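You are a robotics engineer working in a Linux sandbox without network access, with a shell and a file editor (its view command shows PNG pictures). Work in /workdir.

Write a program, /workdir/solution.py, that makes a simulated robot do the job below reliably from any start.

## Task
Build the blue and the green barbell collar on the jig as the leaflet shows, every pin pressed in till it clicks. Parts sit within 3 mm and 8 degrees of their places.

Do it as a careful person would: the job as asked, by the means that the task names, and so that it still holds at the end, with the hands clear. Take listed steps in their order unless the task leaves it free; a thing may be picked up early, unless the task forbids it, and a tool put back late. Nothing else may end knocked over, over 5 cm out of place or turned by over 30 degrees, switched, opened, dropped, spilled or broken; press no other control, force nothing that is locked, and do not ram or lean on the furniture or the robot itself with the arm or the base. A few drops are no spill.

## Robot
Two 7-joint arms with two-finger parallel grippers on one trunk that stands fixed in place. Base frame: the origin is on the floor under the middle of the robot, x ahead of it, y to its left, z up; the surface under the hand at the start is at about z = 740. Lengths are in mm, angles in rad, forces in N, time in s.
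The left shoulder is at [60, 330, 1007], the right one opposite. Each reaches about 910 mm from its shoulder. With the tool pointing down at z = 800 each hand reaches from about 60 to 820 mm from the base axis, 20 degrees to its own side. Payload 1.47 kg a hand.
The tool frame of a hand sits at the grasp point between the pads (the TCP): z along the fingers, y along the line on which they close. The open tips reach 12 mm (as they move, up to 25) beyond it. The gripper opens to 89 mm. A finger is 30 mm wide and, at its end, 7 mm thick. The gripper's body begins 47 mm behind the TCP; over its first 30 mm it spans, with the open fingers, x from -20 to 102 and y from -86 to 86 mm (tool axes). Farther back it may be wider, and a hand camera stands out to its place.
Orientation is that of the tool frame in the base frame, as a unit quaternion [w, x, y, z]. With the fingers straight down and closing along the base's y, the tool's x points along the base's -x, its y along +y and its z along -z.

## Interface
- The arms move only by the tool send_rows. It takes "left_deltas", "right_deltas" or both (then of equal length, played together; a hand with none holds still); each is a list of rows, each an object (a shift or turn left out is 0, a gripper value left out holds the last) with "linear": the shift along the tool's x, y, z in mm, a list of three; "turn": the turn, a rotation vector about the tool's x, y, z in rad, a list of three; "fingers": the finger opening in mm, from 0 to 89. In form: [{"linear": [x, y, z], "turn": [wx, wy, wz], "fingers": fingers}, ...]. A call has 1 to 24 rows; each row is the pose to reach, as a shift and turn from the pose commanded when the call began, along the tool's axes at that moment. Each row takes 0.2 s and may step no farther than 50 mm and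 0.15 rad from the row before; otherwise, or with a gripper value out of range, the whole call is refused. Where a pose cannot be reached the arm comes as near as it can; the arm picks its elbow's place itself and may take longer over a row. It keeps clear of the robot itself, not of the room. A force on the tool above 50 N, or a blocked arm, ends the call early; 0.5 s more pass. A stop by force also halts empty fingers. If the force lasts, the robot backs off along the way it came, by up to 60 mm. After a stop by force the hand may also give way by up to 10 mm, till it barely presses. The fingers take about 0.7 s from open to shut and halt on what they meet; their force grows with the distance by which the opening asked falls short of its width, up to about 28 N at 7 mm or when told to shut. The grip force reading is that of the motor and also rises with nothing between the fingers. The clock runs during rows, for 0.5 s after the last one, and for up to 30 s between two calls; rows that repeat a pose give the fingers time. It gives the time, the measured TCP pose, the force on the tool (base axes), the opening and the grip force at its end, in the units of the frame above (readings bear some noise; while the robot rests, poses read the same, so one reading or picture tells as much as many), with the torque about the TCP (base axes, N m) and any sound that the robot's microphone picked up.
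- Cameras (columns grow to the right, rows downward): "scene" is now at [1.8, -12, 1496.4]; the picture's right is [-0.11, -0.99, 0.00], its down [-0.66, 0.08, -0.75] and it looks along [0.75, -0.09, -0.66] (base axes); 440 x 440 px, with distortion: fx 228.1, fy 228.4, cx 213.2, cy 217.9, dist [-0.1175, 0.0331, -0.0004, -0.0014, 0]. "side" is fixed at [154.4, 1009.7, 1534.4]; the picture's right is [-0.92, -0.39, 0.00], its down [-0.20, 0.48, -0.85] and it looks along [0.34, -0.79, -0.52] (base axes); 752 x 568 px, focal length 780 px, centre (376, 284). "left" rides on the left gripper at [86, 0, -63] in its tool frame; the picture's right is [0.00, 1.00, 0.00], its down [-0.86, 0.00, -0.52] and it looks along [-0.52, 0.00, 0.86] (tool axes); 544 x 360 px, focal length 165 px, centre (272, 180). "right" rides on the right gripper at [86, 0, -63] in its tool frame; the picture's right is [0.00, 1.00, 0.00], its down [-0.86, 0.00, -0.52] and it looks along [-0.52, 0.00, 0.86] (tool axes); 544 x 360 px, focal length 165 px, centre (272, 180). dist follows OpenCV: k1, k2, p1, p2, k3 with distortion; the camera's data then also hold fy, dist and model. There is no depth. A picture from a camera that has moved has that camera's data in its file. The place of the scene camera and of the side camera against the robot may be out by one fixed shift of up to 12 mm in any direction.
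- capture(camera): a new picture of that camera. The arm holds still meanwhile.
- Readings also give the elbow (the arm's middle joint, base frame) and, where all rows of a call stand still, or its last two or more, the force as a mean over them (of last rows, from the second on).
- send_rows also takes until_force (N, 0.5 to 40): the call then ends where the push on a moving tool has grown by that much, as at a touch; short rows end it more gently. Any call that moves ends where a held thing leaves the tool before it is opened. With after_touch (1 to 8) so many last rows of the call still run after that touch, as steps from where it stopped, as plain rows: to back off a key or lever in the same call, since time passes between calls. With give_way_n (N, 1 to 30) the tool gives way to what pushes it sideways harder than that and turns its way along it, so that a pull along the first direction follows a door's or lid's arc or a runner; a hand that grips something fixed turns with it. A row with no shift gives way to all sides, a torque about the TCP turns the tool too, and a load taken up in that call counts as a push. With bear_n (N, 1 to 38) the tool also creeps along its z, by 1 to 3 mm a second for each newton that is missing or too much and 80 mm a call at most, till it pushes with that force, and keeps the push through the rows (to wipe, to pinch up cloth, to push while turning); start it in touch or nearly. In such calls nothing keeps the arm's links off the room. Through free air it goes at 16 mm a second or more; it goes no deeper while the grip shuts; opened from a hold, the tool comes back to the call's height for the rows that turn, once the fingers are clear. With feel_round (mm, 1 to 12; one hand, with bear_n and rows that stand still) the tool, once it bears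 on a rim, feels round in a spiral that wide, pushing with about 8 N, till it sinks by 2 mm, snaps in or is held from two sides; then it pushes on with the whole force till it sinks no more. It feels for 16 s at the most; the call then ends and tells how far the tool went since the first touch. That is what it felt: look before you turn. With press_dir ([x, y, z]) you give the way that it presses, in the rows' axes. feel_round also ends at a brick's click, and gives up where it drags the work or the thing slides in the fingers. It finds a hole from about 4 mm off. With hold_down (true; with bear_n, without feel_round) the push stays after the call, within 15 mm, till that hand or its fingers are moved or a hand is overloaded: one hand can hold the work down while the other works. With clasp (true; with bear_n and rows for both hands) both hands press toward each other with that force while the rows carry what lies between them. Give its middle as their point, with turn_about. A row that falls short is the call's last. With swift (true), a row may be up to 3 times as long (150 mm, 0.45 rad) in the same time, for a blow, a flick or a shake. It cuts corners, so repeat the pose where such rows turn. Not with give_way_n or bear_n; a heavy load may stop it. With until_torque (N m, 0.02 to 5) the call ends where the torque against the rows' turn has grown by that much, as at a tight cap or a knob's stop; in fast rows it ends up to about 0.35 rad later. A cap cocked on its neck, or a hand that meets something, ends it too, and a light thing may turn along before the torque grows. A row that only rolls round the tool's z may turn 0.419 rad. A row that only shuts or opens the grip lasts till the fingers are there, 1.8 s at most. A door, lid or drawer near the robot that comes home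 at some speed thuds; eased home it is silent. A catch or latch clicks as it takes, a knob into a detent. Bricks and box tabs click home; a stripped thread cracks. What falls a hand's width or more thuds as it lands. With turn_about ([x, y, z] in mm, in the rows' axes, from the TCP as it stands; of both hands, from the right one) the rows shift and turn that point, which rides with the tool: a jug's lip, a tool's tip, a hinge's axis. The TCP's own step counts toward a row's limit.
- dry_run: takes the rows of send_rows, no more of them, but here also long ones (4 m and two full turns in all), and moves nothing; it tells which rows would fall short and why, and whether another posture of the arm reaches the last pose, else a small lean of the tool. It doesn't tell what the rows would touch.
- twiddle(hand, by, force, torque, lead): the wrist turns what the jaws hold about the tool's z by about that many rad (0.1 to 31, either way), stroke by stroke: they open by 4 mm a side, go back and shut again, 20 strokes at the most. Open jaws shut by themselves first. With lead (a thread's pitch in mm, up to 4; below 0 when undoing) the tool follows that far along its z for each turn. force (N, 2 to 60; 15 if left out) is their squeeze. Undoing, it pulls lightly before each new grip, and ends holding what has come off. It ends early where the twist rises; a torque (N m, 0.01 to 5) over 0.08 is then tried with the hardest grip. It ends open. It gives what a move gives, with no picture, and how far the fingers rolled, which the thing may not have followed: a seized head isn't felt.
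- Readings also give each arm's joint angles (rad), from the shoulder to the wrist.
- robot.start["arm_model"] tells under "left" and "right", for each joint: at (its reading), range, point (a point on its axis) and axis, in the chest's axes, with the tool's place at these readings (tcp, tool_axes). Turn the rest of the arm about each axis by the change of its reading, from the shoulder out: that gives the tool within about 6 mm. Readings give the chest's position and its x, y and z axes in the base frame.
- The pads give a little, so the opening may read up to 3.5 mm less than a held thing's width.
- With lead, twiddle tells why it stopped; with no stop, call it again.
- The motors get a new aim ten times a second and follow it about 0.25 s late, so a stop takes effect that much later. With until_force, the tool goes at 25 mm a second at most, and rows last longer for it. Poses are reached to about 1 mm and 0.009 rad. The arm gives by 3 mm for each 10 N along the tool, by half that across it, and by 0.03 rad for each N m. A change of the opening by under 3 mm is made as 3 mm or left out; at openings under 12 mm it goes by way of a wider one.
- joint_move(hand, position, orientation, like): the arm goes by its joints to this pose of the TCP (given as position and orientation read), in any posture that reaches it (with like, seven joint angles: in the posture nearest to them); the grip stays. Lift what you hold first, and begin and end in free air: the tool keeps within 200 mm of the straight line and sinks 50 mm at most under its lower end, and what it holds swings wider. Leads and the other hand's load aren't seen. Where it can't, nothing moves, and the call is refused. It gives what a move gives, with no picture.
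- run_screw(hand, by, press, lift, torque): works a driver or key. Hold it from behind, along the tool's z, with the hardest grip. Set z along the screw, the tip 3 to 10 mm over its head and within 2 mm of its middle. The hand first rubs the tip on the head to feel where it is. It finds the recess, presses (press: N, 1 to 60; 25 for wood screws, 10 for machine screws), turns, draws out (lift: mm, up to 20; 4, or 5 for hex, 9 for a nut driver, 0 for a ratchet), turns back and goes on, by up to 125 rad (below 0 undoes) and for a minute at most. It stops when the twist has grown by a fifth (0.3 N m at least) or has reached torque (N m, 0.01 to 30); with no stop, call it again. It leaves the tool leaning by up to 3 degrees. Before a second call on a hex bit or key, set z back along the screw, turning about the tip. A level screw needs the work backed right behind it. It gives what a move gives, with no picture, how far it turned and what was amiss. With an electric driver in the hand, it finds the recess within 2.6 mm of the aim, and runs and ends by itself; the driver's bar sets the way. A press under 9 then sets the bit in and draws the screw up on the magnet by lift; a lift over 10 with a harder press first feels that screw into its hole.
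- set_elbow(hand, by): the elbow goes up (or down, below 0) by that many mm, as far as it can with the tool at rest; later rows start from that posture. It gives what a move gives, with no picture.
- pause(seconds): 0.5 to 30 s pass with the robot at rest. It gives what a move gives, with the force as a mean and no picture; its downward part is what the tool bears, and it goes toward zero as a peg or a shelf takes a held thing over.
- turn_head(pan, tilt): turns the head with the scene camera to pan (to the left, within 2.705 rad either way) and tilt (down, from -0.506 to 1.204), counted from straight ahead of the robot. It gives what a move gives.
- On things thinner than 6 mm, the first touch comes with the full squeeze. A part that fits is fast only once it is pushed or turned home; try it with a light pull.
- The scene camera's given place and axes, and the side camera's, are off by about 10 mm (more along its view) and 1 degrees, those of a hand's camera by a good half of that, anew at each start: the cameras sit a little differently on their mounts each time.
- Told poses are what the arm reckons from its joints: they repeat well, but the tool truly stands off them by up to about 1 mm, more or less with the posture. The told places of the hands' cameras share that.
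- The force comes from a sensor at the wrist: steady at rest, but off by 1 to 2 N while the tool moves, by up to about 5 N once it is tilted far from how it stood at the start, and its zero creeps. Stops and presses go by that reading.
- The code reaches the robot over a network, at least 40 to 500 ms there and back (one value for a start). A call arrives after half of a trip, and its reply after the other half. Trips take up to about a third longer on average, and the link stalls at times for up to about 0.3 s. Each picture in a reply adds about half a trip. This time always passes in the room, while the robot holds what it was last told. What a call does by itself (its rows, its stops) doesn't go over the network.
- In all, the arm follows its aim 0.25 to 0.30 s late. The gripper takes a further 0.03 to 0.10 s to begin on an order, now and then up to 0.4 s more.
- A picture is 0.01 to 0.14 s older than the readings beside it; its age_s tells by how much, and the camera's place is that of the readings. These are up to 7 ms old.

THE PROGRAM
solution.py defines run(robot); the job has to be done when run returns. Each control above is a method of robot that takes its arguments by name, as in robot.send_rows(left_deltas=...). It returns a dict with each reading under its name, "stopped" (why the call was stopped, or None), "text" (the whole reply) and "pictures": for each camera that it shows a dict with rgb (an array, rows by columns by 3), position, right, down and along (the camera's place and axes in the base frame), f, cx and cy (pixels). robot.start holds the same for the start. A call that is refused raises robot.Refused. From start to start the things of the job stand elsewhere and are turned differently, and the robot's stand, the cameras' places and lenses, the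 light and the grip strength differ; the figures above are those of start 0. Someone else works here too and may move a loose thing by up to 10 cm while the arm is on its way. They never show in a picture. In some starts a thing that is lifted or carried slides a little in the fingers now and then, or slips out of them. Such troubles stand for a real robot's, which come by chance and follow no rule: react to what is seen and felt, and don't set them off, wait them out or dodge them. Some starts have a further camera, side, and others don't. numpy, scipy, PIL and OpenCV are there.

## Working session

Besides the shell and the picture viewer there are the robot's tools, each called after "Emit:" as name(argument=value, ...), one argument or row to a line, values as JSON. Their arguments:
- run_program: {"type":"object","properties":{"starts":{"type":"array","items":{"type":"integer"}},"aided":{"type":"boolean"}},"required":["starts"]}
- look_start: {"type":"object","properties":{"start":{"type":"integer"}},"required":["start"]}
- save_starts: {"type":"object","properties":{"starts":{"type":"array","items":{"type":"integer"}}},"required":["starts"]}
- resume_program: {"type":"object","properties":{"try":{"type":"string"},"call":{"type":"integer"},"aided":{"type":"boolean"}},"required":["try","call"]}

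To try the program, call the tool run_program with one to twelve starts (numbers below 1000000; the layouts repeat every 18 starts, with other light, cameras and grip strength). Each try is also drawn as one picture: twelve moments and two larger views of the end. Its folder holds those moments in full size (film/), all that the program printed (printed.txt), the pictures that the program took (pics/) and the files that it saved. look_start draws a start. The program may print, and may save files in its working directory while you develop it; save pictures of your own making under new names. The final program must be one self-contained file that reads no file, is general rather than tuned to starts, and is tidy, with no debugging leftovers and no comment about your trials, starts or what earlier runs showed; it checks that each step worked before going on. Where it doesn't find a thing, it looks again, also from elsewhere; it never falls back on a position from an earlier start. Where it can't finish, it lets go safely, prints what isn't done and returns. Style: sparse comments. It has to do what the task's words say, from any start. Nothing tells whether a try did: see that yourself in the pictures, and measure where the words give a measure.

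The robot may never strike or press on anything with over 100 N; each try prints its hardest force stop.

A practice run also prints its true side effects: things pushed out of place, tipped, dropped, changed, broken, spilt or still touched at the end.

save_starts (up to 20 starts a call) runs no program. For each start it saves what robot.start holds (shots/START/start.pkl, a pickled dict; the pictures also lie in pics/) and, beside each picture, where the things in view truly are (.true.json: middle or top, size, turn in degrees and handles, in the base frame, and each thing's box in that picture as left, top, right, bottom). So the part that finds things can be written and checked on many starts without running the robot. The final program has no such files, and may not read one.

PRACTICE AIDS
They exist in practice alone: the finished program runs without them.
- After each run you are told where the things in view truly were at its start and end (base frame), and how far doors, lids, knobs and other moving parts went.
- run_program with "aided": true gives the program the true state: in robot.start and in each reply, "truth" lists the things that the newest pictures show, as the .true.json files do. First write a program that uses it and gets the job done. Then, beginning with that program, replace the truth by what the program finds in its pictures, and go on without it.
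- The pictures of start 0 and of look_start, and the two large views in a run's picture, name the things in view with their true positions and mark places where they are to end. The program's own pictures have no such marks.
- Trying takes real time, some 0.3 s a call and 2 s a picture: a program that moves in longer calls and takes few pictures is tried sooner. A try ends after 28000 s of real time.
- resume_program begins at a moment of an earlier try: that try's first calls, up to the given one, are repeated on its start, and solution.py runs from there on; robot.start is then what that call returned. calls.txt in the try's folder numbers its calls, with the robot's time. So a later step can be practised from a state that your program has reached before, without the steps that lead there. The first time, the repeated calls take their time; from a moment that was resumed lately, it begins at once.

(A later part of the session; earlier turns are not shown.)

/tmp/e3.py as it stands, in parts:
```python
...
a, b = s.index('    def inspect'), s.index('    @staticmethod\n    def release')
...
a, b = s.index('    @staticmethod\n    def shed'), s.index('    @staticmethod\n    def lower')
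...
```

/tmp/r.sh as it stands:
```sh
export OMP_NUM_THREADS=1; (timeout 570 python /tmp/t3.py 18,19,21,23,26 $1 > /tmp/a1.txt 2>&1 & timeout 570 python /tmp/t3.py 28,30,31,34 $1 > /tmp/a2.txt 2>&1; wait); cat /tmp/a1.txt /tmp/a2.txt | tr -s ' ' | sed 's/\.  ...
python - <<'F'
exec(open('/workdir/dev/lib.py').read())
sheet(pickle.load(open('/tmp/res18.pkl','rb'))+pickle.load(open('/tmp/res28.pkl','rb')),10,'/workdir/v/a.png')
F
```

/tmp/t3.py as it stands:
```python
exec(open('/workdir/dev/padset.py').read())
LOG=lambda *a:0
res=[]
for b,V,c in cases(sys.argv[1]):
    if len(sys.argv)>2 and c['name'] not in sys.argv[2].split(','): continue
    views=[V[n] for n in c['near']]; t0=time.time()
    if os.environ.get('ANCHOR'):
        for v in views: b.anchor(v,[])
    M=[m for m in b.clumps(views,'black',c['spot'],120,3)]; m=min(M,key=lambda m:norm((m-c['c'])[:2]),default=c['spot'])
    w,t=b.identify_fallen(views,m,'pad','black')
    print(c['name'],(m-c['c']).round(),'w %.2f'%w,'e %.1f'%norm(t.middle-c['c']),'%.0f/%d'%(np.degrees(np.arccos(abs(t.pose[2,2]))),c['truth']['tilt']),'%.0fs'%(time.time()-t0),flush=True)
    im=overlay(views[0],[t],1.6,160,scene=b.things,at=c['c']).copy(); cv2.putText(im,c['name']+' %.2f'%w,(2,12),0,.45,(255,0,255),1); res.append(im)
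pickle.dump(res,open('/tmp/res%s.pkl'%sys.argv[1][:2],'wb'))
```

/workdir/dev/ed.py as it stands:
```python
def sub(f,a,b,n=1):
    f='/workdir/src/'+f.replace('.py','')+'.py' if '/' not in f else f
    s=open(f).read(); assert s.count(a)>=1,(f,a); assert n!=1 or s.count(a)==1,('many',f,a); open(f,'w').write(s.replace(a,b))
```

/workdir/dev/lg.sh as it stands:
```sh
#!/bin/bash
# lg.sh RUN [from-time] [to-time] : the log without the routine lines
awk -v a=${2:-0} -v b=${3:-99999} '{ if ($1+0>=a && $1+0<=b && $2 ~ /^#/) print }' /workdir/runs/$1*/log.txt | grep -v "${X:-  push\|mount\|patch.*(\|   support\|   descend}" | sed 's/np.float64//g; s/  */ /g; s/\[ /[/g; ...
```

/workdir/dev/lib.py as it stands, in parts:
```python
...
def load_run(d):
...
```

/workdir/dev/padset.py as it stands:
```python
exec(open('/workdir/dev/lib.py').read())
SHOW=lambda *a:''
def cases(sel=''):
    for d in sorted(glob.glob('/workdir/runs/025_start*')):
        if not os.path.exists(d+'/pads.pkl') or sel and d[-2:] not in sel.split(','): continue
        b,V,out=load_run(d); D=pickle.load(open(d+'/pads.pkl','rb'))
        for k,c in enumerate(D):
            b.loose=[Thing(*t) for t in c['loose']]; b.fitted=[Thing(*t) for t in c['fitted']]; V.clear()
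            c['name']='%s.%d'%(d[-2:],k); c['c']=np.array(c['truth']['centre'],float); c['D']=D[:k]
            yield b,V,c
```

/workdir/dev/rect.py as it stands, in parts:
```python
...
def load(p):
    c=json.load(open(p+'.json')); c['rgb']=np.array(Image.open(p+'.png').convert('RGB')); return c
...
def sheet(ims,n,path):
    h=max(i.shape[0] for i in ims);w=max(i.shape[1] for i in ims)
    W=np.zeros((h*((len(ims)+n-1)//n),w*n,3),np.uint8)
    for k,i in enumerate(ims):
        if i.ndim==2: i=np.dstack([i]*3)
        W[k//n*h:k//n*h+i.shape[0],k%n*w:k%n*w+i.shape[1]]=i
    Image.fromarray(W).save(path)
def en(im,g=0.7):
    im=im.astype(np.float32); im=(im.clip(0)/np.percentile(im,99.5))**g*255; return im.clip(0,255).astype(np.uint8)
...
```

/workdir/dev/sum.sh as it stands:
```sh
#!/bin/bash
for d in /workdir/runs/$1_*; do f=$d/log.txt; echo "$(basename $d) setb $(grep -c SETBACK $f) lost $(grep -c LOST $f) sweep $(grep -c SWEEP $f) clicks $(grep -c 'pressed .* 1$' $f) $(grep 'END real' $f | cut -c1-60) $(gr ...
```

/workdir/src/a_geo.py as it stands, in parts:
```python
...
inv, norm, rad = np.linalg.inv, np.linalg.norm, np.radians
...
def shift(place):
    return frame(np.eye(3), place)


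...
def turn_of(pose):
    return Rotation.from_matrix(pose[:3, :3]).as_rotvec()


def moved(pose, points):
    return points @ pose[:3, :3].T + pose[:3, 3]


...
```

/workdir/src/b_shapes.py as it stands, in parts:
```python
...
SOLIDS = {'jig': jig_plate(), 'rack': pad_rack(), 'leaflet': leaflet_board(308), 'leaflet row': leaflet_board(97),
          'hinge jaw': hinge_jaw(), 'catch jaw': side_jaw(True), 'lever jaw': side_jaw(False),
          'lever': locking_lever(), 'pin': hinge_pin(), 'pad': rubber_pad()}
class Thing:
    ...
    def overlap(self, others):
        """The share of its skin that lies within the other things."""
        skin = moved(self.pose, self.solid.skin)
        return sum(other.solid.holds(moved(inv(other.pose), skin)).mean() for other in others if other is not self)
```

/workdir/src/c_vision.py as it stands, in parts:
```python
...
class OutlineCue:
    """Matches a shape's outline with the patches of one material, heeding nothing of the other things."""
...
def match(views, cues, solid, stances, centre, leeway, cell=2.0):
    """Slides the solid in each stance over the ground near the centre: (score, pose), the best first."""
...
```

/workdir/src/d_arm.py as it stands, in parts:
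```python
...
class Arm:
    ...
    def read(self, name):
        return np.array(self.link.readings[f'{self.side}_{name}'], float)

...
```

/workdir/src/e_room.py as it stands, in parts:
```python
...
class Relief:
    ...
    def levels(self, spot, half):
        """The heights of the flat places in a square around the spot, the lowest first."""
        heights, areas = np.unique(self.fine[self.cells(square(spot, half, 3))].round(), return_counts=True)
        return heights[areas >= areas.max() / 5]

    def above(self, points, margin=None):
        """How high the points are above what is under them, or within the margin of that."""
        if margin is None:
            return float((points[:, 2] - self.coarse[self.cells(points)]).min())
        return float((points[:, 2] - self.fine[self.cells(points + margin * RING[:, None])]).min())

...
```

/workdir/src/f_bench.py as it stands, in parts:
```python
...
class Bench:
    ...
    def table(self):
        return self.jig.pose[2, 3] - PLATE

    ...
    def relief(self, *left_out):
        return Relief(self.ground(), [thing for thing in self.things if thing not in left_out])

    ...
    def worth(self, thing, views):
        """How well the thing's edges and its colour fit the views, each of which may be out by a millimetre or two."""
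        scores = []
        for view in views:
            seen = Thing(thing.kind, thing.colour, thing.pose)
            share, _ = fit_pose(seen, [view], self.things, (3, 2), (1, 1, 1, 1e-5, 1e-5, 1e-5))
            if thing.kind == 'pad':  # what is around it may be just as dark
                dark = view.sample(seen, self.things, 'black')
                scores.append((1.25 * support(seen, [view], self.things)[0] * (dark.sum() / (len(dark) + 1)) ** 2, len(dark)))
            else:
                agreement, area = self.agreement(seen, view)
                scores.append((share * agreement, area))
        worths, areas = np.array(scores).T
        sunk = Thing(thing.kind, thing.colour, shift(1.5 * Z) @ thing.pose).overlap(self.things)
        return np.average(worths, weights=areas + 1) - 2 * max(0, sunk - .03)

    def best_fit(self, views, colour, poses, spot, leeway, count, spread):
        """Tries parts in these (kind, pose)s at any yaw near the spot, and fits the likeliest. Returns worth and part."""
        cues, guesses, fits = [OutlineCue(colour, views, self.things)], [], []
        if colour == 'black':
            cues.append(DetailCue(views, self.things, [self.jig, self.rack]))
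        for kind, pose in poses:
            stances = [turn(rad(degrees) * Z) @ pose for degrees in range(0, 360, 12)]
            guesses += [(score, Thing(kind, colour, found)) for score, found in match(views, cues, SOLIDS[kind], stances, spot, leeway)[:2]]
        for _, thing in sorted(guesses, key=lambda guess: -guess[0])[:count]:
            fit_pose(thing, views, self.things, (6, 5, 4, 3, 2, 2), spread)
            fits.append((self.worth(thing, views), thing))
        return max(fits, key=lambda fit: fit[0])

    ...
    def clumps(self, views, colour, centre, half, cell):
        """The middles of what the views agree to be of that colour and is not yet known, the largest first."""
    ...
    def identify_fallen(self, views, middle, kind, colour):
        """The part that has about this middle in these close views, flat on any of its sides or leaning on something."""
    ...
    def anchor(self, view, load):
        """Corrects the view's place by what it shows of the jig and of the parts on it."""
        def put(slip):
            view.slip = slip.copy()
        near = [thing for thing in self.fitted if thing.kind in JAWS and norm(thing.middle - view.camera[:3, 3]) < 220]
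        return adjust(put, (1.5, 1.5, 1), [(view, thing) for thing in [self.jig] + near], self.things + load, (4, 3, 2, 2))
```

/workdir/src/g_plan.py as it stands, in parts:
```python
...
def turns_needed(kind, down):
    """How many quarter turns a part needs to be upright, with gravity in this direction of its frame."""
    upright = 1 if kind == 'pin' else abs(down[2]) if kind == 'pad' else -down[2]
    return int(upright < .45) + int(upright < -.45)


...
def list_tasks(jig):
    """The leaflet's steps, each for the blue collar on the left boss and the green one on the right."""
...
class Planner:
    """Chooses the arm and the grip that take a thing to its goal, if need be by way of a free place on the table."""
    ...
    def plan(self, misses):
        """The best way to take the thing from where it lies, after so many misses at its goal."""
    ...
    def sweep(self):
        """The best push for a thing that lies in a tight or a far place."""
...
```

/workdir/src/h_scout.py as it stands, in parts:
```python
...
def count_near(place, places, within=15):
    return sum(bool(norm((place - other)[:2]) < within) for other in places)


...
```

View /workdir/v/a.png

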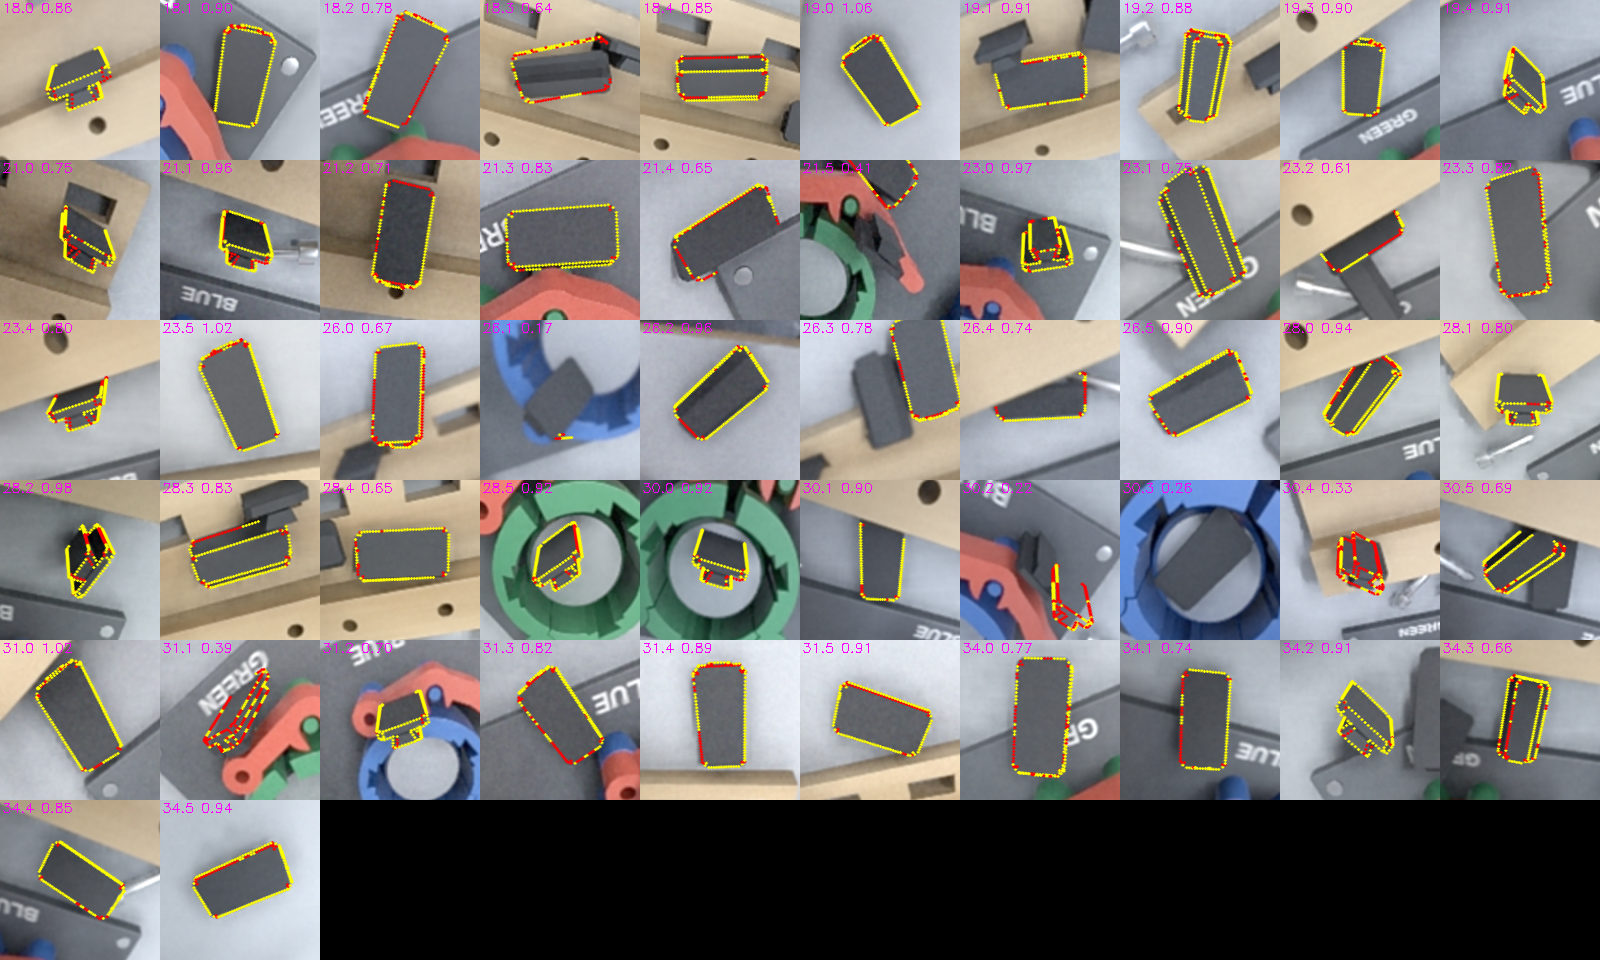

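```bash
cd /workdir && diff -rq src bak/src_025; grep -n "def identify_fallen" -A18 src/f_bench.py
```

```text
Files src/c_vision.py and bak/src_025/c_vision.py differ
Files src/e_room.py and bak/src_025/e_room.py differ
Files src/f_bench.py and bak/src_025/f_bench.py differ
Files src/h_scout.py and bak/src_025/h_scout.py differ
160:    def identify_fallen(self, views, middle, kind, colour):
161-        """The part that has about this middle in these close views, flat on any of its sides or leaning on something."""
162-        solid = SOLIDS[kind]
163-        resting = [(kind, shift(level * Z) @ rest) for level in self.relief().levels(middle, 15) for rest in RESTS[kind]]
164-        best = self.best_fit(views, colour, resting, middle, 24, 6, (20, 20, 1.5, 1e-5, 1e-5, .5))
165-        LOG('   resting', best[0], best[1].middle, best[1].pose[2, :3], SHOW(views[0], [best[1]], 'rest'))
166-        for count in (0, 90):
167-            if best[0] < .75 - .15 * bool(count):
168-                leaning = [(kind, shift(middle - 3 * Z) @ turn(swing(down, -Z)) @ shift(-solid.middle)) for down in directions(count)]
169-                worth, thing = self.best_fit(views, colour, leaning or resting, middle, 20, 12, FREE)
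170-                LOG('   leaning', worth, thing.middle, thing.pose[2, :3], SHOW(views[0], [thing], 'lean'))
171-                best = max(best, (worth - .06, thing), key=lambda fit: fit[0])
172-        return best
173-
174-    def discover(self, views):
175-        """Adds the coloured parts that the views show and that are not yet known."""
176-        for colour in KINDS:
177-            tried = []
178-            while True:
```

```bash
cd /workdir && cat > /tmp/e1.py <<'E'
exec(open('/workdir/dev/ed.py').read())
sub('f_bench','''        cues, guesses, fits = [OutlineCue(colour, views, self.things)], [], []
''','''        cues, relief, guesses, fits = [OutlineCue(colour, views, self.things)], self.relief(), [], []
''')
sub('f_bench','''            guesses += [(score, Thing(kind, colour, found)) for score, found in match(views, cues, SOLIDS[kind], stances, spot, leeway)[:2]]
''','''            found = match(views, cues, SOLIDS[kind], stances, spot, leeway)
            unlike = next(guess for guess in found if norm(turn_of(inv(guess[1]) @ found[0][1])) > .7)
            for score, place in (found[0], unlike):
                afloat = abs(relief.above(moved(place, SOLIDS[kind].skin), 0))
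                guesses.append((score - .01 * np.clip(afloat - 4, 0, 10), Thing(kind, colour, place)))
''')
sub('f_bench',"resting, middle, 24, 6, (20","resting, middle, 24, 8, (20")
sub('f_bench',"if best[0] < .75 - .15 * bool(count):","if best[0] < .8 - .12 * bool(count):")
E
python /tmp/e1.py; python - <<'E'
s=open('/tmp/t3.py').read()
s=s.replace("'e %.1f'%norm(t.middle-c['c'])","(t.middle-c['c']).round()").replace("(m-c['c']).round(),","")
s=s.replace("    im=overlay","""    if os.environ.get('FALSE'):
        b.loose.append(t); others=[np.array(x['centre'],float) for x in c['all']]+[x['truth']['centre'] for x in c['D']]+[c['c']]
        F=[m for m in M if norm((m-c['spot'])[:2])<75 and not count_near(m,others,40)][:1]
        for m in F:
            w2,t2=b.identify_fallen(views,m,'pad','black'); print('   FALSE',c['name'],moved(inv(b.jig.pose),t2.middle).round(),'%.2f'%w2,file=sys.stderr,flush=True)
        b.loose.remove(t)
    im=overlay""")
open('/tmp/t3.py','w').write(s)
E
sed -i 's/cat \/tmp\/a1.txt \/tmp\/a2.txt |/cat \/tmp\/a1.txt \/tmp\/a2.txt | grep -v FALSE |/' /tmp/r.sh; FALSE=1 bash /tmp/r.sh;  cat /tmp/a1.txt /tmp/a2.txt | grep FALSE | tr -s ' ' | paste -d'|' - - -
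```

```text
18.0 w 0.86 [-2 -0 -1] 0/0 3s|18.1 w 0.90 [-0 0 1] 90/90 3s
18.2 w 0.90 [-1 1 -0] 82/81 6s|18.3 w 0.64 [-3 -0 -5] 90/79 16s
18.4 w 0.85 [-0 0 -1] 90/90 2s|19.0 w 1.06 [0 1 0] 90/90 2s
19.1 w 0.91 [0 0 0] 90/90 2s|19.2 w 0.88 [ 0 0 -1] 90/90 2s
19.3 w 0.89 [0 1 0] 90/90 2s|19.4 w 0.91 [ 0 1 -0] 0/0 3s
21.0 w 0.75 [-1 1 -2] 0/0 4s|21.1 w 0.96 [-0 1 -3] 0/0 2s
21.2 w 0.71 [-1 0 -2] 51/50 18s|21.3 w 0.83 [-0 -0 -0] 90/90 22s
21.4 w 0.84 [-0 1 -1] 90/90 18s|21.5 w 0.41 [-21 -3 -56] 90/0 20s
23.0 w 0.97 [ 1 2 -2] 0/0 3s|23.1 w 0.75 [-0 1 -3] 71/110 6s
23.2 w 0.69 [-0 0 -1] 89/90 16s|23.3 w 0.84 [-1 0 -0] 63/63 17s
23.4 w 0.79 [-1 1 -1] 0/0 6s|23.5 w 1.02 [ 0 0 -0] 90/90 2s
26.0 w 0.68 [-1 -0 -1] 45/135 18s|26.1 w 0.26 [ 41 -8 -39] 90/26 20s
26.2 w 0.96 [-0 -1 -5] 90/90 1s|26.3 w 0.78 [-4 22 -3] 54/137 15s
26.4 w 0.74 [-1 -1 -8] 90/90 5s|26.5 w 0.90 [-1 -0 -6] 90/90 1s
28.0 w 0.94 [-2 0 -1] 90/90 3s|28.1 w 0.80 [-2 1 -1] 0/0 5s
28.2 w 0.98 [-2 1 -1] 0/0 3s|28.3 w 0.83 [-2 0 -2] 90/90 2s
28.4 w 0.83 [-2 1 -1] 89/90 19s|28.5 w 0.91 [-2 1 -0] 0/0 5s
30.0 w 0.92 [-1 -0 -3] 0/0 5s|30.1 w 0.90 [ 1 0 -2] 90/90 3s
30.2 w 0.22 [11 21 -3] 0/0 22s|30.3 w 0.26 [-64 37 -6] 29/90 24s
30.4 w 0.85 [ 0 -0 -1] 0/0 2s|30.5 w 0.69 [ 1 0 -3] 76/76 5s
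31.0 w 1.02 [-0 0 -0] 90/90 2s|31.1 w 0.36 [-1 2 -5] 0/22 20s
31.2 w 0.70 [-1 1 -1] 0/0 6s|31.3 w 0.82 [-1 1 -1] 90/90 3s
31.4 w 0.89 [-0 0 -1] 90/90 2s|31.5 w 0.91 [-0 0 -1] 90/90 2s
34.0 w 0.78 [ 0 1 -0] 60/60 18s|34.1 w 0.74 [ 1 1 -1] 59/59 6s
34.2 w 0.91 [-0 1 -1] 0/0 3s|34.3 w 0.66 [ 1 1 -2] 74/74 17s
34.4 w 0.85 [ 1 1 -1] 72/72 4s|34.5 w 0.94 [ 0 0 -1] 90/90 2s
 FALSE 18.1 [ -95. -113. 0.] 0.38| FALSE 18.2 [ 113. -120. -1.] 0.10| FALSE 18.3 [ -4. -217. -15.] 0.16
 FALSE 19.3 [ 110. -126. -15.] 0.19| FALSE 19.4 [ 33. -72. 3.] 0.27| FALSE 21.0 [ -93. -110. 3.] 0.20
 FALSE 21.1 [ -6. -119. 34.] 0.17| FALSE 21.2 [ -36. -209. -10.] 0.23| FALSE 21.3 [ 105. -122. -10.] 0.13
 FALSE 21.4 [131. -45. 16.] 0.22| FALSE 21.5 [-17. -2. 13.] 0.32| FALSE 23.0 [ -69. -114. -2.] 0.15
 FALSE 23.1 [ 94. -120. 0.] 0.13| FALSE 23.2 [ 65. -80. 9.] 0.27| FALSE 23.3 [129. -10. 9.] 0.18
 FALSE 23.4 [ -21. -121. -3.] 0.20| FALSE 26.1 [-23. -54. 13.] 0.15| FALSE 26.4 [ 39. -103. 45.] 0.07
 FALSE 28.0 [ -1. -118. -0.] 0.13| FALSE 28.2 [-58. -73. 8.] 0.19| FALSE 28.4 [ 10. -225. -7.] 0.07
 FALSE 28.5 [ -1. -10. 18.] 0.11| FALSE 30.0 [-3. -2. 16.] 0.27| FALSE 30.1 [ 36. -99. -1.] 0.24
 FALSE 30.2 [ -45. -116. -13.] 0.17| FALSE 30.4 [ 83. -109. -0.] 0.09| FALSE 30.5 [ 66. -94. 4.] 0.33
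 FALSE 31.0 [ 82. -62. 8.] 0.19| FALSE 31.1 [ 35. -103. -10.] 0.19| FALSE 31.2 [ -52. -123. -14.] 0.22
 FALSE 31.3 [ 32. -105. -8.] 0.20| FALSE 31.5 [ 58. -218. -4.] 0.10| FALSE 34.0 [ 102. -121. -11.] 0.03
 FALSE 34.1 [ 45. -114. -1.] 0.09| FALSE 34.2 [125. -14. 6.] 0.18| FALSE 34.4 [-34. -99. 13.] 0.17
```

```bash
cd /workdir && grep -h "mount\|touch \(left\|right\)\|inspect\|SETBACK" runs/025_start26/log.txt | cut -c1-150 | head -24; cat > /tmp/t5.py <<'E'
exec(open('/workdir/dev/padset.py').read())
for b,V,c in cases('26'):
    o=[]
    for n in c['near']:
        v=V[n]; r=b.anchor(v,[]); o.append('%s %s %.2f'%(v.arm.side,v.slip.round(1),r[0]))
    print(c['name'],c['c'],b.table.round(1),*o)
E
python /tmp/t5.py
```

```text
  50 #30 mount left 0.86 [ 0.6 -0.6 -3.4] [ 574.7 -102.3  750.9]
  61 #35 touch left 7.9 [ 574.7 -102.3  750.9] [575.2 -32.4 794.8]
  63 #36 mount left 0.86 [ 0.6 -0.6 -3.4] [ 574.7 -102.3  750.9]
 146 #89 mount right 0.77 [ 7.9  5.4 -0.2] [ 574.6 -103.7  749.8]
 157 #94 touch right 7.7 [ 574.6 -103.7  749.8] [ 575.  -173.9  793.4]
 158 #95 mount right 0.77 [7.9 5.4 0.2] [ 574.6 -103.6  749.5]
 257 #148 inspect hinge jaw [ 0.   0.1 -0.4] held 0.81 235 1 [ 0.4  0.  -1. ] [-0.1  0.8 -0.2] S1
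 273 #158 SETBACK it does not go down into its place
 280 #164 inspect hinge jaw [ 0.   0.  -0.3] held 0.82 234 1 [ 0.1  0.1 -0.2] [ 0.   0.5 -0.1] S2
 296 #174 SETBACK it does not go down into its place
 303 #180 inspect hinge jaw [ 0.1  0.1 -0.5] held 0.80 234 1 [ 0.  -0.  -0.2] [-0.1  0.2 -0. ] S3
 383 #226 inspect hinge jaw [ 0.1 -0.8 -0. ] held 0.66 243 18 [ 0.7 -0.2 -0.5] [-0.1 -0.7  0.9] S7
 443 #262 inspect catch jaw [-0.2 -0.1 -0.6] held 0.69 237 18 [ 0.4 -0.2 -0. ] [ 0.2  0.2 -2.1] S10
 504 #302 inspect catch jaw [0.  0.  0.3] held 0.70 229 18 [ 0.3 -0.3 -0.3] [-0.2  0.2 -0.2] S13
 561 #338 inspect lever jaw [-0.1  0.3  0. ] held 0.87 192 1 [-0.  -0.1 -1. ] [ 0.1 -0.2  1. ] S16
 631 #379 inspect lever jaw [-0.  -0.2  0.4] held 0.83 175 1 [ 0.1 -0.2 -0.6] [-0.2 -0.3  1.5] S19
 703 #419 inspect lever [-0.2  0.2  0.3] held 0.78 342 1 [-0.1 -0.   0.9] [0.4 0.8 0.4] S22
 751 #450 inspect lever [-0.4 -0.5  0.3] held 0.73 283 18 [ 0.2 -0.2  0.3] [ 0.5  1.  -0. ] S25
26.0 [ 369. -146.  758.] 739.5 right [-0.1 -0.3 -0.4] 0.92 right [-0.2 -0.3  0.1] 0.92 right [ 0.1 -0.1 -0.2] 0.91
26.1 [585. -53. 790.] 739.5 right [ 0.2 -0.2  0.6] 0.58 right [ 0.1 -0.2 -0. ] 0.60 right [-0.1  0.3 -0.5] 0.67
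26.2 [321.  65. 744.] 739.5 left [-0.4  0.3 -0.5] 0.64 left [0. 0. 0.] 0.00 left [-0.1  0.2 -0.5] 0.92
26.3 [ 368. -168.  757.] 739.5 right [ 0.5 -0.5 -0.3] 0.91 right [0. 0. 0.] 0.00 right [-0.  -0.3  0.1] 0.94
26.4 [ 462. -107.  747.] 739.5 right [-0.2  0.2  0.4] 0.65 right [-0.2 -0.3 -0.2] 0.55 right [-0.4  0.1  0.6] 0.60
26.5 [ 468. -255.  744.] 739.5 right [-0.1 -0.9  0.8] 0.64 right [-0.3 -0.2 -0. ] 0.75 right [-0.1 -1.   0.6] 0.69
```

```bash
cd /workdir && cat > /tmp/e1.py <<'E'
exec(open('/workdir/dev/ed.py').read())
sub('f_bench','''        sunk = Thing(thing.kind, thing.colour, shift(1.5 * Z) @ thing.pose).overlap(self.things)
''','''        lifted = Thing(thing.kind, thing.colour, shift(2 * Z) @ thing.pose)
        sunk = lifted.overlap(self.things) + np.mean(moved(lifted.pose, thing.solid.skin)[:, 2] < self.table)
''')
E
python /tmp/e1.py; sed -i 's/^import/import/' /tmp/t3.py; bash /tmp/r.sh 26.2,26.4,26.5,21.1,23.1,30.0,30.2,28.4,18.3,21.0,30.5; cat > /tmp/t6.py <<'E'
exec(open('/workdir/dev/padset.py').read())
for b,V,c in cases('30'):
    if c['name']!='30.2': continue
    views=[V[n] for n in c['near']]; M=b.clumps(views,'black',c['spot'],120,3); m=min(M,key=lambda m:norm((m-c['c'])[:2]))
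    print(m,c['c'],b.relief().levels(m,15),b.table)
E
python /tmp/t6.py | tail -1
```

```text
18.3 w 0.64 [-3 -0 -5] 90/79 14s|21.0 w 0.76 [-1 1 -2] 0/0 3s
21.1 w 0.95 [-0 1 -3] 0/0 2s|23.1 w 0.75 [-0 1 -3] 71/110 6s
26.2 w 0.94 [-0 -1 -2] 90/90 2s|26.4 w 0.66 [-1 -1 -3] 89/90 17s
26.5 w 0.88 [-1 -0 -2] 90/90 2s|28.4 w 0.83 [-2 1 -1] 89/90 16s
30.0 w 0.92 [-1 -0 -3] 0/0 4s|30.2 w 0.23 [11 21 -3] 0/0 18s
30.5 w 0.69 [ 1 0 -3] 76/76 4s|
[520.87 148.03 762.47] [517. 148. 770.] [748. 789.] 740.1350367056536
```

```bash
cd /workdir && sed -i 's/resting, middle, 24, 8, (20, 20, 1.5, 1e-5, 1e-5, .5))/resting, middle, 24, 8, ON_LEVEL)/' src/f_bench.py && bash /tmp/r.sh | sed 's/w //g'
```

```text
18.0 0.85 [-2 -0 -0] 0/0 2s|18.1 0.87 [-0 -0 -1] 90/90 3s
18.2 0.90 [-1 1 -0] 82/81 6s|18.3 0.61 [-1 0 -2] 86/79 15s
18.4 0.86 [-0 0 -1] 90/90 2s|19.0 1.07 [0 1 1] 90/90 2s
19.1 0.90 [0 0 1] 90/90 2s|19.2 0.87 [ 0 0 -1] 90/90 2s
19.3 0.89 [0 1 1] 90/90 2s|19.4 0.91 [ 0 1 -0] 0/0 3s
21.0 0.75 [-1 1 -1] 0/0 3s|21.1 1.01 [ 0 1 -0] 0/0 2s
21.2 0.71 [-1 0 -2] 51/50 16s|21.3 0.80 [-0 -0 -4] 90/90 4s
21.4 0.84 [-0 1 -1] 90/90 15s|21.5 0.39 [-20 -4 -58] 90/0 18s
23.0 0.97 [ 1 2 -2] 0/0 3s|23.1 0.75 [-0 1 -3] 71/110 5s
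23.2 0.69 [-0 0 -1] 89/90 15s|23.3 0.84 [-1 0 -0] 63/63 17s
23.4 0.80 [-1 1 -1] 0/0 5s|23.5 1.02 [-0 0 -0] 90/90 2s
26.0 0.68 [-1 -0 -1] 45/135 17s|26.1 0.25 [ 40 -8 -39] 90/26 18s
26.2 0.94 [-1 -1 -1] 90/90 2s|26.3 0.78 [-4 22 -3] 54/137 16s
26.4 0.66 [-1 -1 -3] 89/90 17s|26.5 0.84 [-1 -0 -1] 90/90 2s
28.0 0.94 [-2 1 -1] 90/90 2s|28.1 0.81 [-2 1 -1] 0/0 2s
28.2 0.99 [-2 1 -0] 0/0 2s|28.3 0.83 [-2 0 -2] 90/90 2s
28.4 0.83 [-2 1 -1] 89/90 16s|28.5 0.91 [-2 1 -1] 0/0 3s
30.0 0.93 [-1 -0 -3] 0/0 4s|30.1 0.87 [1 0 1] 90/90 2s
30.2 0.30 [-11 -2 -19] 90/0 18s|30.3 0.26 [-64 37 -6] 29/90 18s
30.4 0.84 [ 0 -0 -0] 0/0 2s|30.5 0.69 [ 1 0 -3] 76/76 4s
31.0 1.02 [-0 0 1] 90/90 2s|31.1 0.43 [-1 3 -3] 0/22 18s
31.2 0.69 [-1 1 -0] 0/0 6s|31.3 0.82 [-1 1 -1] 90/90 3s
31.4 0.90 [-0 0 1] 90/90 2s|31.5 0.89 [-0 0 1] 90/90 2s
34.0 0.78 [ 0 1 -0] 60/60 18s|34.1 0.74 [ 1 1 -1] 59/59 6s
34.2 0.91 [-0 2 -0] 0/0 3s|34.3 0.66 [ 1 1 -2] 74/74 17s
34.4 0.85 [ 1 1 -1] 72/72 4s|34.5 0.94 [0 1 1] 90/90 2s
```

```bash
cd /workdir && cat > /tmp/t7.py <<'E'
exec(open('/workdir/dev/padset.py').read())
LOG=lambda *a:0
f='/tmp/fits%s.pkl'%sys.argv[1][:2]; F=pickle.load(open(f,'rb')) if os.path.exists(f) else {}
for b,V,c in cases(sys.argv[1]):
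    if len(sys.argv)>2 and c['name'] not in sys.argv[2].split(','): continue
    if c['name'] not in F:
        views=[V[n] for n in c['near']]; M=b.clumps(views,'black',c['spot'],120,3); m=min(M,key=lambda m:norm((m-c['c'])[:2]),default=c['spot'])
        w,t=b.identify_fallen(views,m,'pad','black'); F[c['name']]=(w,t.pose); pickle.dump(F,open(f,'wb'))
    w,pose=F[c['name']]
    if w<.5: continue
    t=Thing('pad','black',pose); b.loose.append(t); arms=[V[0].arm,V[1].arm]; task=list_tasks(b.jig)[14+int(c['name'][-1])]
    P=Planner(b,arms,task,t,[]); p=P.plan(0); hard=9+14*turns_needed('pad',-pose[2,:3]); s=P.sweep() if p is None or p.cost>hard else None
    print(c['name'],moved(inv(b.jig.pose),t.middle).round(),pose[2,:3].round(1),p and '%.0f%s'%(p.cost,'F' if p.final else 'H' if p.taking else 'S'),s and 'sw%.0f'%s.cost or '',flush=True)
E
cat > /tmp/r2.sh <<'E'
export OMP_NUM_THREADS=1; (timeout 570 python /tmp/t7.py 18,19,21,23,26 $1 > /tmp/a1.txt 2>&1 & timeout 570 python /tmp/t7.py 28,30,31,34 $1 > /tmp/a2.txt 2>&1; wait); cat /tmp/a1.txt /tmp/a2.txt | tr -s ' ' | sed 's/\. / /g; s/\.\]/]/g' | paste -d'|' - -
E
bash /tmp/r2.sh
```

```text
18.0 [ 70 -160 26] [-0 0 1] 1F |18.1 [-114 -55 3] [ 0 -1 0] None sw15
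18.2 [ 47 -74 5] [ 0.1 -1 -0.1] 24S sw26|18.3 [ -49 -175 17] [-0.6 0.8 -0.1] None sw18
18.4 [ -45 -172 9] [ 0 1 -0] 28S sw10|19.0 [-179 -169 -6] [ 0 -1 0] 1F 
19.1 [ -32 -168 10] [-0 -1 -0] None sw37|19.2 [ 100 -198 9] [ 0 1 -0] 6F 
19.3 [ 74 -99 -6] [ 0 -1 -0] None sw9|19.4 [-35 -88 10] [0 0 1] 3F 
21.0 [-114 -181 25] [-0 0 1] 0F |21.1 [ -70 -110 10] [0 0 1] 7S 
21.2 [ -23 -165 20] [-0 -0.8 0.6] 1F |21.3 [ 45 -60 3] [-0 -1 0] None sw13
21.4 [133 -85 -2] [ 0.8 -0.5 0 ] None sw11|23.0 [-103 -74 19] [-0 -0 1] 7F 
23.1 [ 71 -88 -1] [0 0.9 0.3] 6S |23.2 [ 62 -113 -3] [ 0.8 -0.7 -0 ] None sw11
23.3 [118 -81 3] [ 0.2 -0.9 -0.4] 2F |23.4 [ -68 -119 10] [-0 -0 1] 7S 
23.5 [ -48 -233 -6] [-0 -1 -0] 6S |26.0 [ 43 -207 7] [-0.2 -0.7 0.7] 2F 
26.2 [-168 -254 -6] [0 1 0] 1F |26.3 [ 42 -211 4] [-0.1 -0.8 0.6] 1F 
26.4 [ 4 -113 -5] [-0.5 -0.8 -0 ] None sw11|26.5 [ 152 -107 -6] [0 1 0] 2F 
28.0 [ -35 -103 -6] [ 0 1 -0] None sw9|28.1 [ 109 -136 44] [-0 -0 1] 0F 
28.2 [-108 -107 10] [-0 -0 1] 10F sw10|28.3 [ -7 -173 9] [-0 1 0] None sw27
28.4 [ -53 -164 13] [ 0.6 -0.8 -0 ] None sw12|28.5 [ 70 -15 39] [-0 -0 1] 0F 
30.0 [ 70 -16 37] [-0 0 1] 0F |30.1 [ -18 -101 -5] [ 0 -1 0] 31S sw11
30.4 [ 111 -152 45] [ 0 -0 1] 0F |30.5 [ -0 -105 -3] [-0.2 0.9 0.2] None sw10
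31.0 [ 123 -101 -5] [-0 -1 -0] 24S sw10|31.2 [-70 -47 59] [0 0 1] 0F 
31.3 [-34 -70 3] [-0 -1 -0] 2F |31.4 [-101 -227 -5] [ 0 -1 -0] 6S 
31.5 [ -5 -220 -5] [-0 -1 0] 6F |34.0 [ 77 -79 4] [ 0.2 -0.8 -0.5] 8F 
34.1 [-29 -80 4] [-0.1 -0.9 -0.5] 8F |34.2 [104 -91 10] [-0 0 1] 0F 
34.3 [ 37 -94 -2] [-0 1 -0.3] 22S |34.4 [-95 -98 0] [ 0.2 -0.9 0.3] None sw9
34.5 [-242 -136 -5] [ 0 -1 0] 8F |
```

```bash
cd /workdir && cat dev/fault.py dev/at.py; dev/sum.sh 022; for s in 25 26; do grep -n "LOST\|PRINT" runs/022_start$s/log.txt | cut -c1-120; done
```

```text
_hit = set(); _rng = []; _deliver = Builder.deliver; _find = Builder.carry_out
def _faulty(self, arm, task):
    if not _rng:
        _rng.append(np.random.default_rng(int(abs(self.bench.jig.pose[:3, 3].sum()) * 1000)))
        _rng.append(_rng[0].random() < .45); LOG('FAULTS on parts' if _rng[1] else 'FAULTS on pins and pads')
    rng = _rng[0]; first = task.name not in _hit; _hit.add(task.name)
    chance = (.45 if _rng[1] else 0) if not task.base else (.15 if _rng[1] else .5)
    if first and rng.random() < chance:
        plan = self.planner.deliver(arm, self.misses); pose = shift(task.hover * Z) @ plan.goal @ inv(arm.held)
        if self.can_reach(arm, [pose], [arm.gap]):
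            way = self.way_through(arm, [pose], [arm.gap]); share = rng.uniform(0, .92)
            self.follow(arm, way[:2] + [way[1] + (way[-2] - way[1]) * share], None, 0)
            LOG('INJECT', task.name, round(share, 2), moved(inv(self.bench.jig.pose), arm.pose[:3, 3]))
            arm.grip(arm.width + 22); arm.grip(0)
            raise Setback('injected')
    return _deliver(self, arm, task)
Builder.deliver = _faulty
def _skipping(self, tasks):
    while True:
        try: return _find(self, tasks)
        except Deadlock as e:
            task = next(t for t in tasks if not t.done)
            if not task.base or any(a.load for a in self.arms): raise
            LOG('SKIP', task.name, e); task.done = True
Builder.carry_out = _skipping
# python dev/at.py RUN:S:x,y,z ... : crops of the views after show S that see the point from nearest (env N per row)
exec(open('/workdir/dev/lib.py').read())
ims=[]; N=int(os.environ.get('N',6))
for a in sys.argv[1:]:
    r,s,p=a.split(':'); d=glob.glob('/workdir/runs/'+r)[0]; b,V,out=load_run(d); p=np.array(p.split(','),float); n0=out['shows'][int(s)][0]
    total=len(pickle.load(open(d+'/shots.pkl','rb'))[1]); c=[]
    for k in range(n0,min(total,n0+int(os.environ.get('M',80)))):
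        v=V[k]
        if v.sees(p+8*RING)>.9: c.append((norm(p-v.camera[:3,3]),k))
        V.clear()
    c.sort(); pick=[k for _,k in c[:3*N:3]] if len(c)>3*N else [k for _,k in c[:N]]
    print(a,'jig',b.jig.pose[:3,3].round(),'in jig',moved(inv(b.jig.pose),p).round(),[(k,round(x)) for x,k in c if k in pick])
    for k in pick:
        v=V[k]; u=v.project(p); im=cv2.getRectSubPix(np.uint8(en(v.image)),(88,88),tuple(map(float,u))); im=cv2.resize(im,None,fx=3,fy=3,interpolation=cv2.INTER_CUBIC); cv2.putText(im,str(k),(3,14),0,.5,(255,0,255),1); ims.append(im)
    ims+=[np.zeros((264,264,3),np.uint8)]*(N-len(pick))
sheet(ims,N,'/workdir/v/a.png')
022_start14 setb 2 lost 2 sweep 0 clicks 0 4187 #2623 END real 3454.3 rss 349 4177 #2620 PRINT Stopped: no part for it is in sight and in reach. Not done: lever jaw of the blue c
022_start15 setb 9 lost 7 sweep 2 clicks 6 4272 #2774 END real 3857.65 rss 350 
022_start17 setb 10 lost 6 sweep 2 clicks 6 4731 #2472 END real 3818.93 rss 349 
022_start19 setb 33 lost 5 sweep 3 clicks 6 5475 #3684 END real 4817.18 rss 351 
022_start20 setb 10 lost 6 sweep 6 clicks 6 5210 #3202 END real 4602.9 rss 351 
022_start22 setb 1 lost 1 sweep 0 clicks 0 3889 #1973 END real 2920.73 rss 349 3878 #1970 PRINT Stopped: no part for it is in sight and in reach. Not done: lever jaw of the blue c
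022_start25 setb 6 lost 5 sweep 5 clicks 5 4422 #2757 END real 3924.33 rss 347 
022_start26 setb 6 lost 5 sweep 2 clicks 5 6838 #3504 END real 5489.01 rss 350 
022_start29 setb 7 lost 7 sweep 0 clicks 0 3660 #2222 END real 2837.31 rss 350 3649 #2219 PRINT Stopped: no part for it is in sight and in reach. Not done: lever jaw of the green 
022_start9 setb 12 lost 4 sweep 9 clicks 6 8863 #5058 END real 7509.77 rss 350 
38: 258 #174 LOST pin [683.5 155.1 822. ] 0.0 S5
173:1003 #721 LOST pin [ 568.9 -167.6  853. ] 0.0 S43
251:1317 #945 LOST pin [595.4 -47.3 842.5] 0.0 S60
328:1799 #1257 LOST pin [ 598.9 -166.   852.9] 0.0 S92
467:2954 #1985 LOST pad [610.6  34.7 866.9] 0.0 S174
168:1169 #696 LOST pin [459.7  83.5 852.3] 0.0 S41
238:1506 #892 LOST pin [476.5 164.4 823.9] 0.0 S56
282:1760 #1038 LOST pin [550.8 -51.9 846. ] 0.0 S68
423:3084 #1755 LOST pad [483.4 -69.4 865.1] 0.0 S146
493:3522 #1985 LOST pad [ 464.7 -186.2  858.3] 0.0 S166
```

```bash
cd /workdir && ls runs/022_start25; tail -c 1500 runs/022_start25/printed.txt; grep -n "SKIP\|INJECT" runs/022_start2[56]/log.txt | cut -c1-150; W=200 X='  push\|mount\|patch\|support\|descend\|worth' dev/lg.sh 022_start25 1795 2100 | head -20
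```

```text
calls.txt
film
film.png
log.txt
pics
printed.txt
shots.pkl
solution.py
states.pkl
views.pkl
runs/022_start25/log.txt:36: 254 #171 INJECT pin of the blue lever 0.38 [-158.2    8.6   71.9]
runs/022_start25/log.txt:171:1000 #718 INJECT pin of the blue catch jaw 0.22 [ 165.7 -105.7  102.8]
runs/022_start25/log.txt:249:1314 #942 INJECT pin of the green lever 0.82 [ 43.9 -79.1  92.4]
runs/022_start25/log.txt:326:1796 #1254 INJECT pin of the green catch jaw 0.18 [163.1 -75.8 102.6]
runs/022_start25/log.txt:432:2804 #1872 SKIP pin of the green lever jaw no part for it is in sight and in reach
runs/022_start25/log.txt:465:2952 #1982 INJECT pad of the blue lever jaw 0.72 [-38.1 -63.9 116.7]
runs/022_start25/log.txt:700:4370 #2736 SKIP pad of the green lever jaw no part for it is in sight and in reach
runs/022_start26/log.txt:166:1166 #693 INJECT pin of the blue catch jaw 0.0 [-187.1 -114.8  102.9]
runs/022_start26/log.txt:236:1503 #889 INJECT pin of the green lever 0.59 [-267.8  -97.8   74.6]
runs/022_start26/log.txt:280:1756 #1035 INJECT pin of the green catch jaw 0.68 [-51.5 -23.9  96.1]
runs/022_start26/log.txt:388:2901 #1644 SKIP pin of the green lever jaw no part for it is in sight and in reach
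runs/022_start26/log.txt:421:3081 #1752 INJECT pad of the blue lever jaw 0.56 [-34.2 -90.9 115.5]
runs/022_start26/log.txt:491:3518 #1982 INJECT pad of the green catch jaw 0.45 [  82.7 -109.4  107.9]
runs/022_start26/log.txt:720:5360 #2820 SKIP pad of the green catch jaw no part for it is in sight and in reach
runs/022_start26/log.txt:883:6798 #3483 SKIP pad of the green lever jaw no part for it is in sight and in reach
1796 #1254 INJECT pin of the green catch jaw 0.18 [163.1 -75.8 102.6]
1799 #1256 SETBACK injected
1799 #1257 LOST pin [598.9 -166. 852.9] 0.0 S92
1815 #1269 glints [(0.75, ([555., -231., 744.])), (0.64, ([545., -153., 744.])), (0.42, ([789., -183., 744.])), (0.39, ([577., -213., 744.])), (0.39, ([789., -155., 744.])), (0.39, ([819., -225., 744.
1831 #1279 pin [554.8 -231.1 744.1] [(1.69), (1.42), (0.94)] [557.9 -230.5 745.6] S93 1
1831 #1279 pin [554.8 -231.1 744.1] [(0.58), (0.21), (0.27)] [562.3 -213.3 745.6] S94 1
1831 #1281 PLAN pin of the green catch jaw right 1.87 True opening 27.8 lean 52.0 32.0
1839 #1286 relocate pin 0.68 150 [556.6 -228.7 745.6] S95
1848 #1293 grip pin gap 11.5 width 11.8 miss [-0.1 0.2 -0.6] [-0.5 1. 0.6]
1849 #1294 deliver 0.0 True
1858 #1300 base ((0.8522727272727273), 264) [-0.5 1.3 0.1] [-0.4 0.1 2.]
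1858 #1300 inspect pin anchor 0.71 1205 [0.5 0. 0.2] held 0.75 107 1 [-0.4 -0.2 -0.] [0.4 0. -0.2] S96
1865 #1305 probe [0. 0.] 19.73 [-1.7 0.5 19.7] [0.2 -1. -0.8]
1876 #1315 touch [-0.2 -0.6 18.6]
1894 #1329 > heard: snap
1897 #1331 pressed -0.65 1
1897 #1331 TASK 13 pin of the green lever jaw real 1524 rss 347
1906 #1339 pin [604.8 -81.1 752.4] [(0.03), (0.03), (-0.16)] [571. -52.6 745.6] S97 1
1906 #1339 pin [604.8 -81.1 752.4] [(0.29), (-0.93), (0.14)] [604.1 -85.6 753.4] S98 2
1906 #1339 pin [604.8 -81.1 752.4] [(0.47), (0.42), (0.68)] [605.1 -75.5 767.9] S99 32
```

```bash
cd /workdir && python - <<'E'
exec(open('/workdir/dev/lib.py').read())
b,V,out=load_run('/workdir/runs/022_start25'); S=out['shows']; n=S[97][0]
print(moved(inv(b.jig.pose),np.array([604.8,-81.1,752.4])))
ims=[cv2.resize(np.uint8(en(V[k].image)),None,fx=1.45,fy=1.45,interpolation=cv2.INTER_CUBIC) for k in (n,n+1)]
sheet(ims,2,'/workdir/v/a.png')
E
W=110 dev/lg.sh 022_start25 1317 1420 | grep " pin \[" | head -12
```

```text
[ 78.05 -69.88   2.32]
1317 #945 LOST pin [595.4 -47.3 842.5] 0.0 S60
1360 #970 pin [604.8 -77.1 752.4] [(0.05), (0.06), (-0.15)] [570.5 -49.9 745.6] S61 1
1360 #970 pin [604.8 -77.1 752.4] [(-0.93), (0.33), (-0.6)] [604.1 -85.7 753.5] S62 2
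1360 #970 pin [604.8 -77.1 752.4] [(0.46), (0.18), (0.16)] [602.4 -81.1 766.] S63 32
1379 #979 pin [604.8 60.9 752.4] [(-0.44), (0.32), (-0.3)] [605.6 53.3 758.6] S64 32
1407 #992 pin [834.8 236.9 744.1] [(1.13), (1.05), (0.84)] [839. 242.8 745.6] S65 1
1407 #992 pin [834.8 236.9 744.1] [(0.72), (0.45), (0.53)] [811.7 204.9 745.6] S66 1
```

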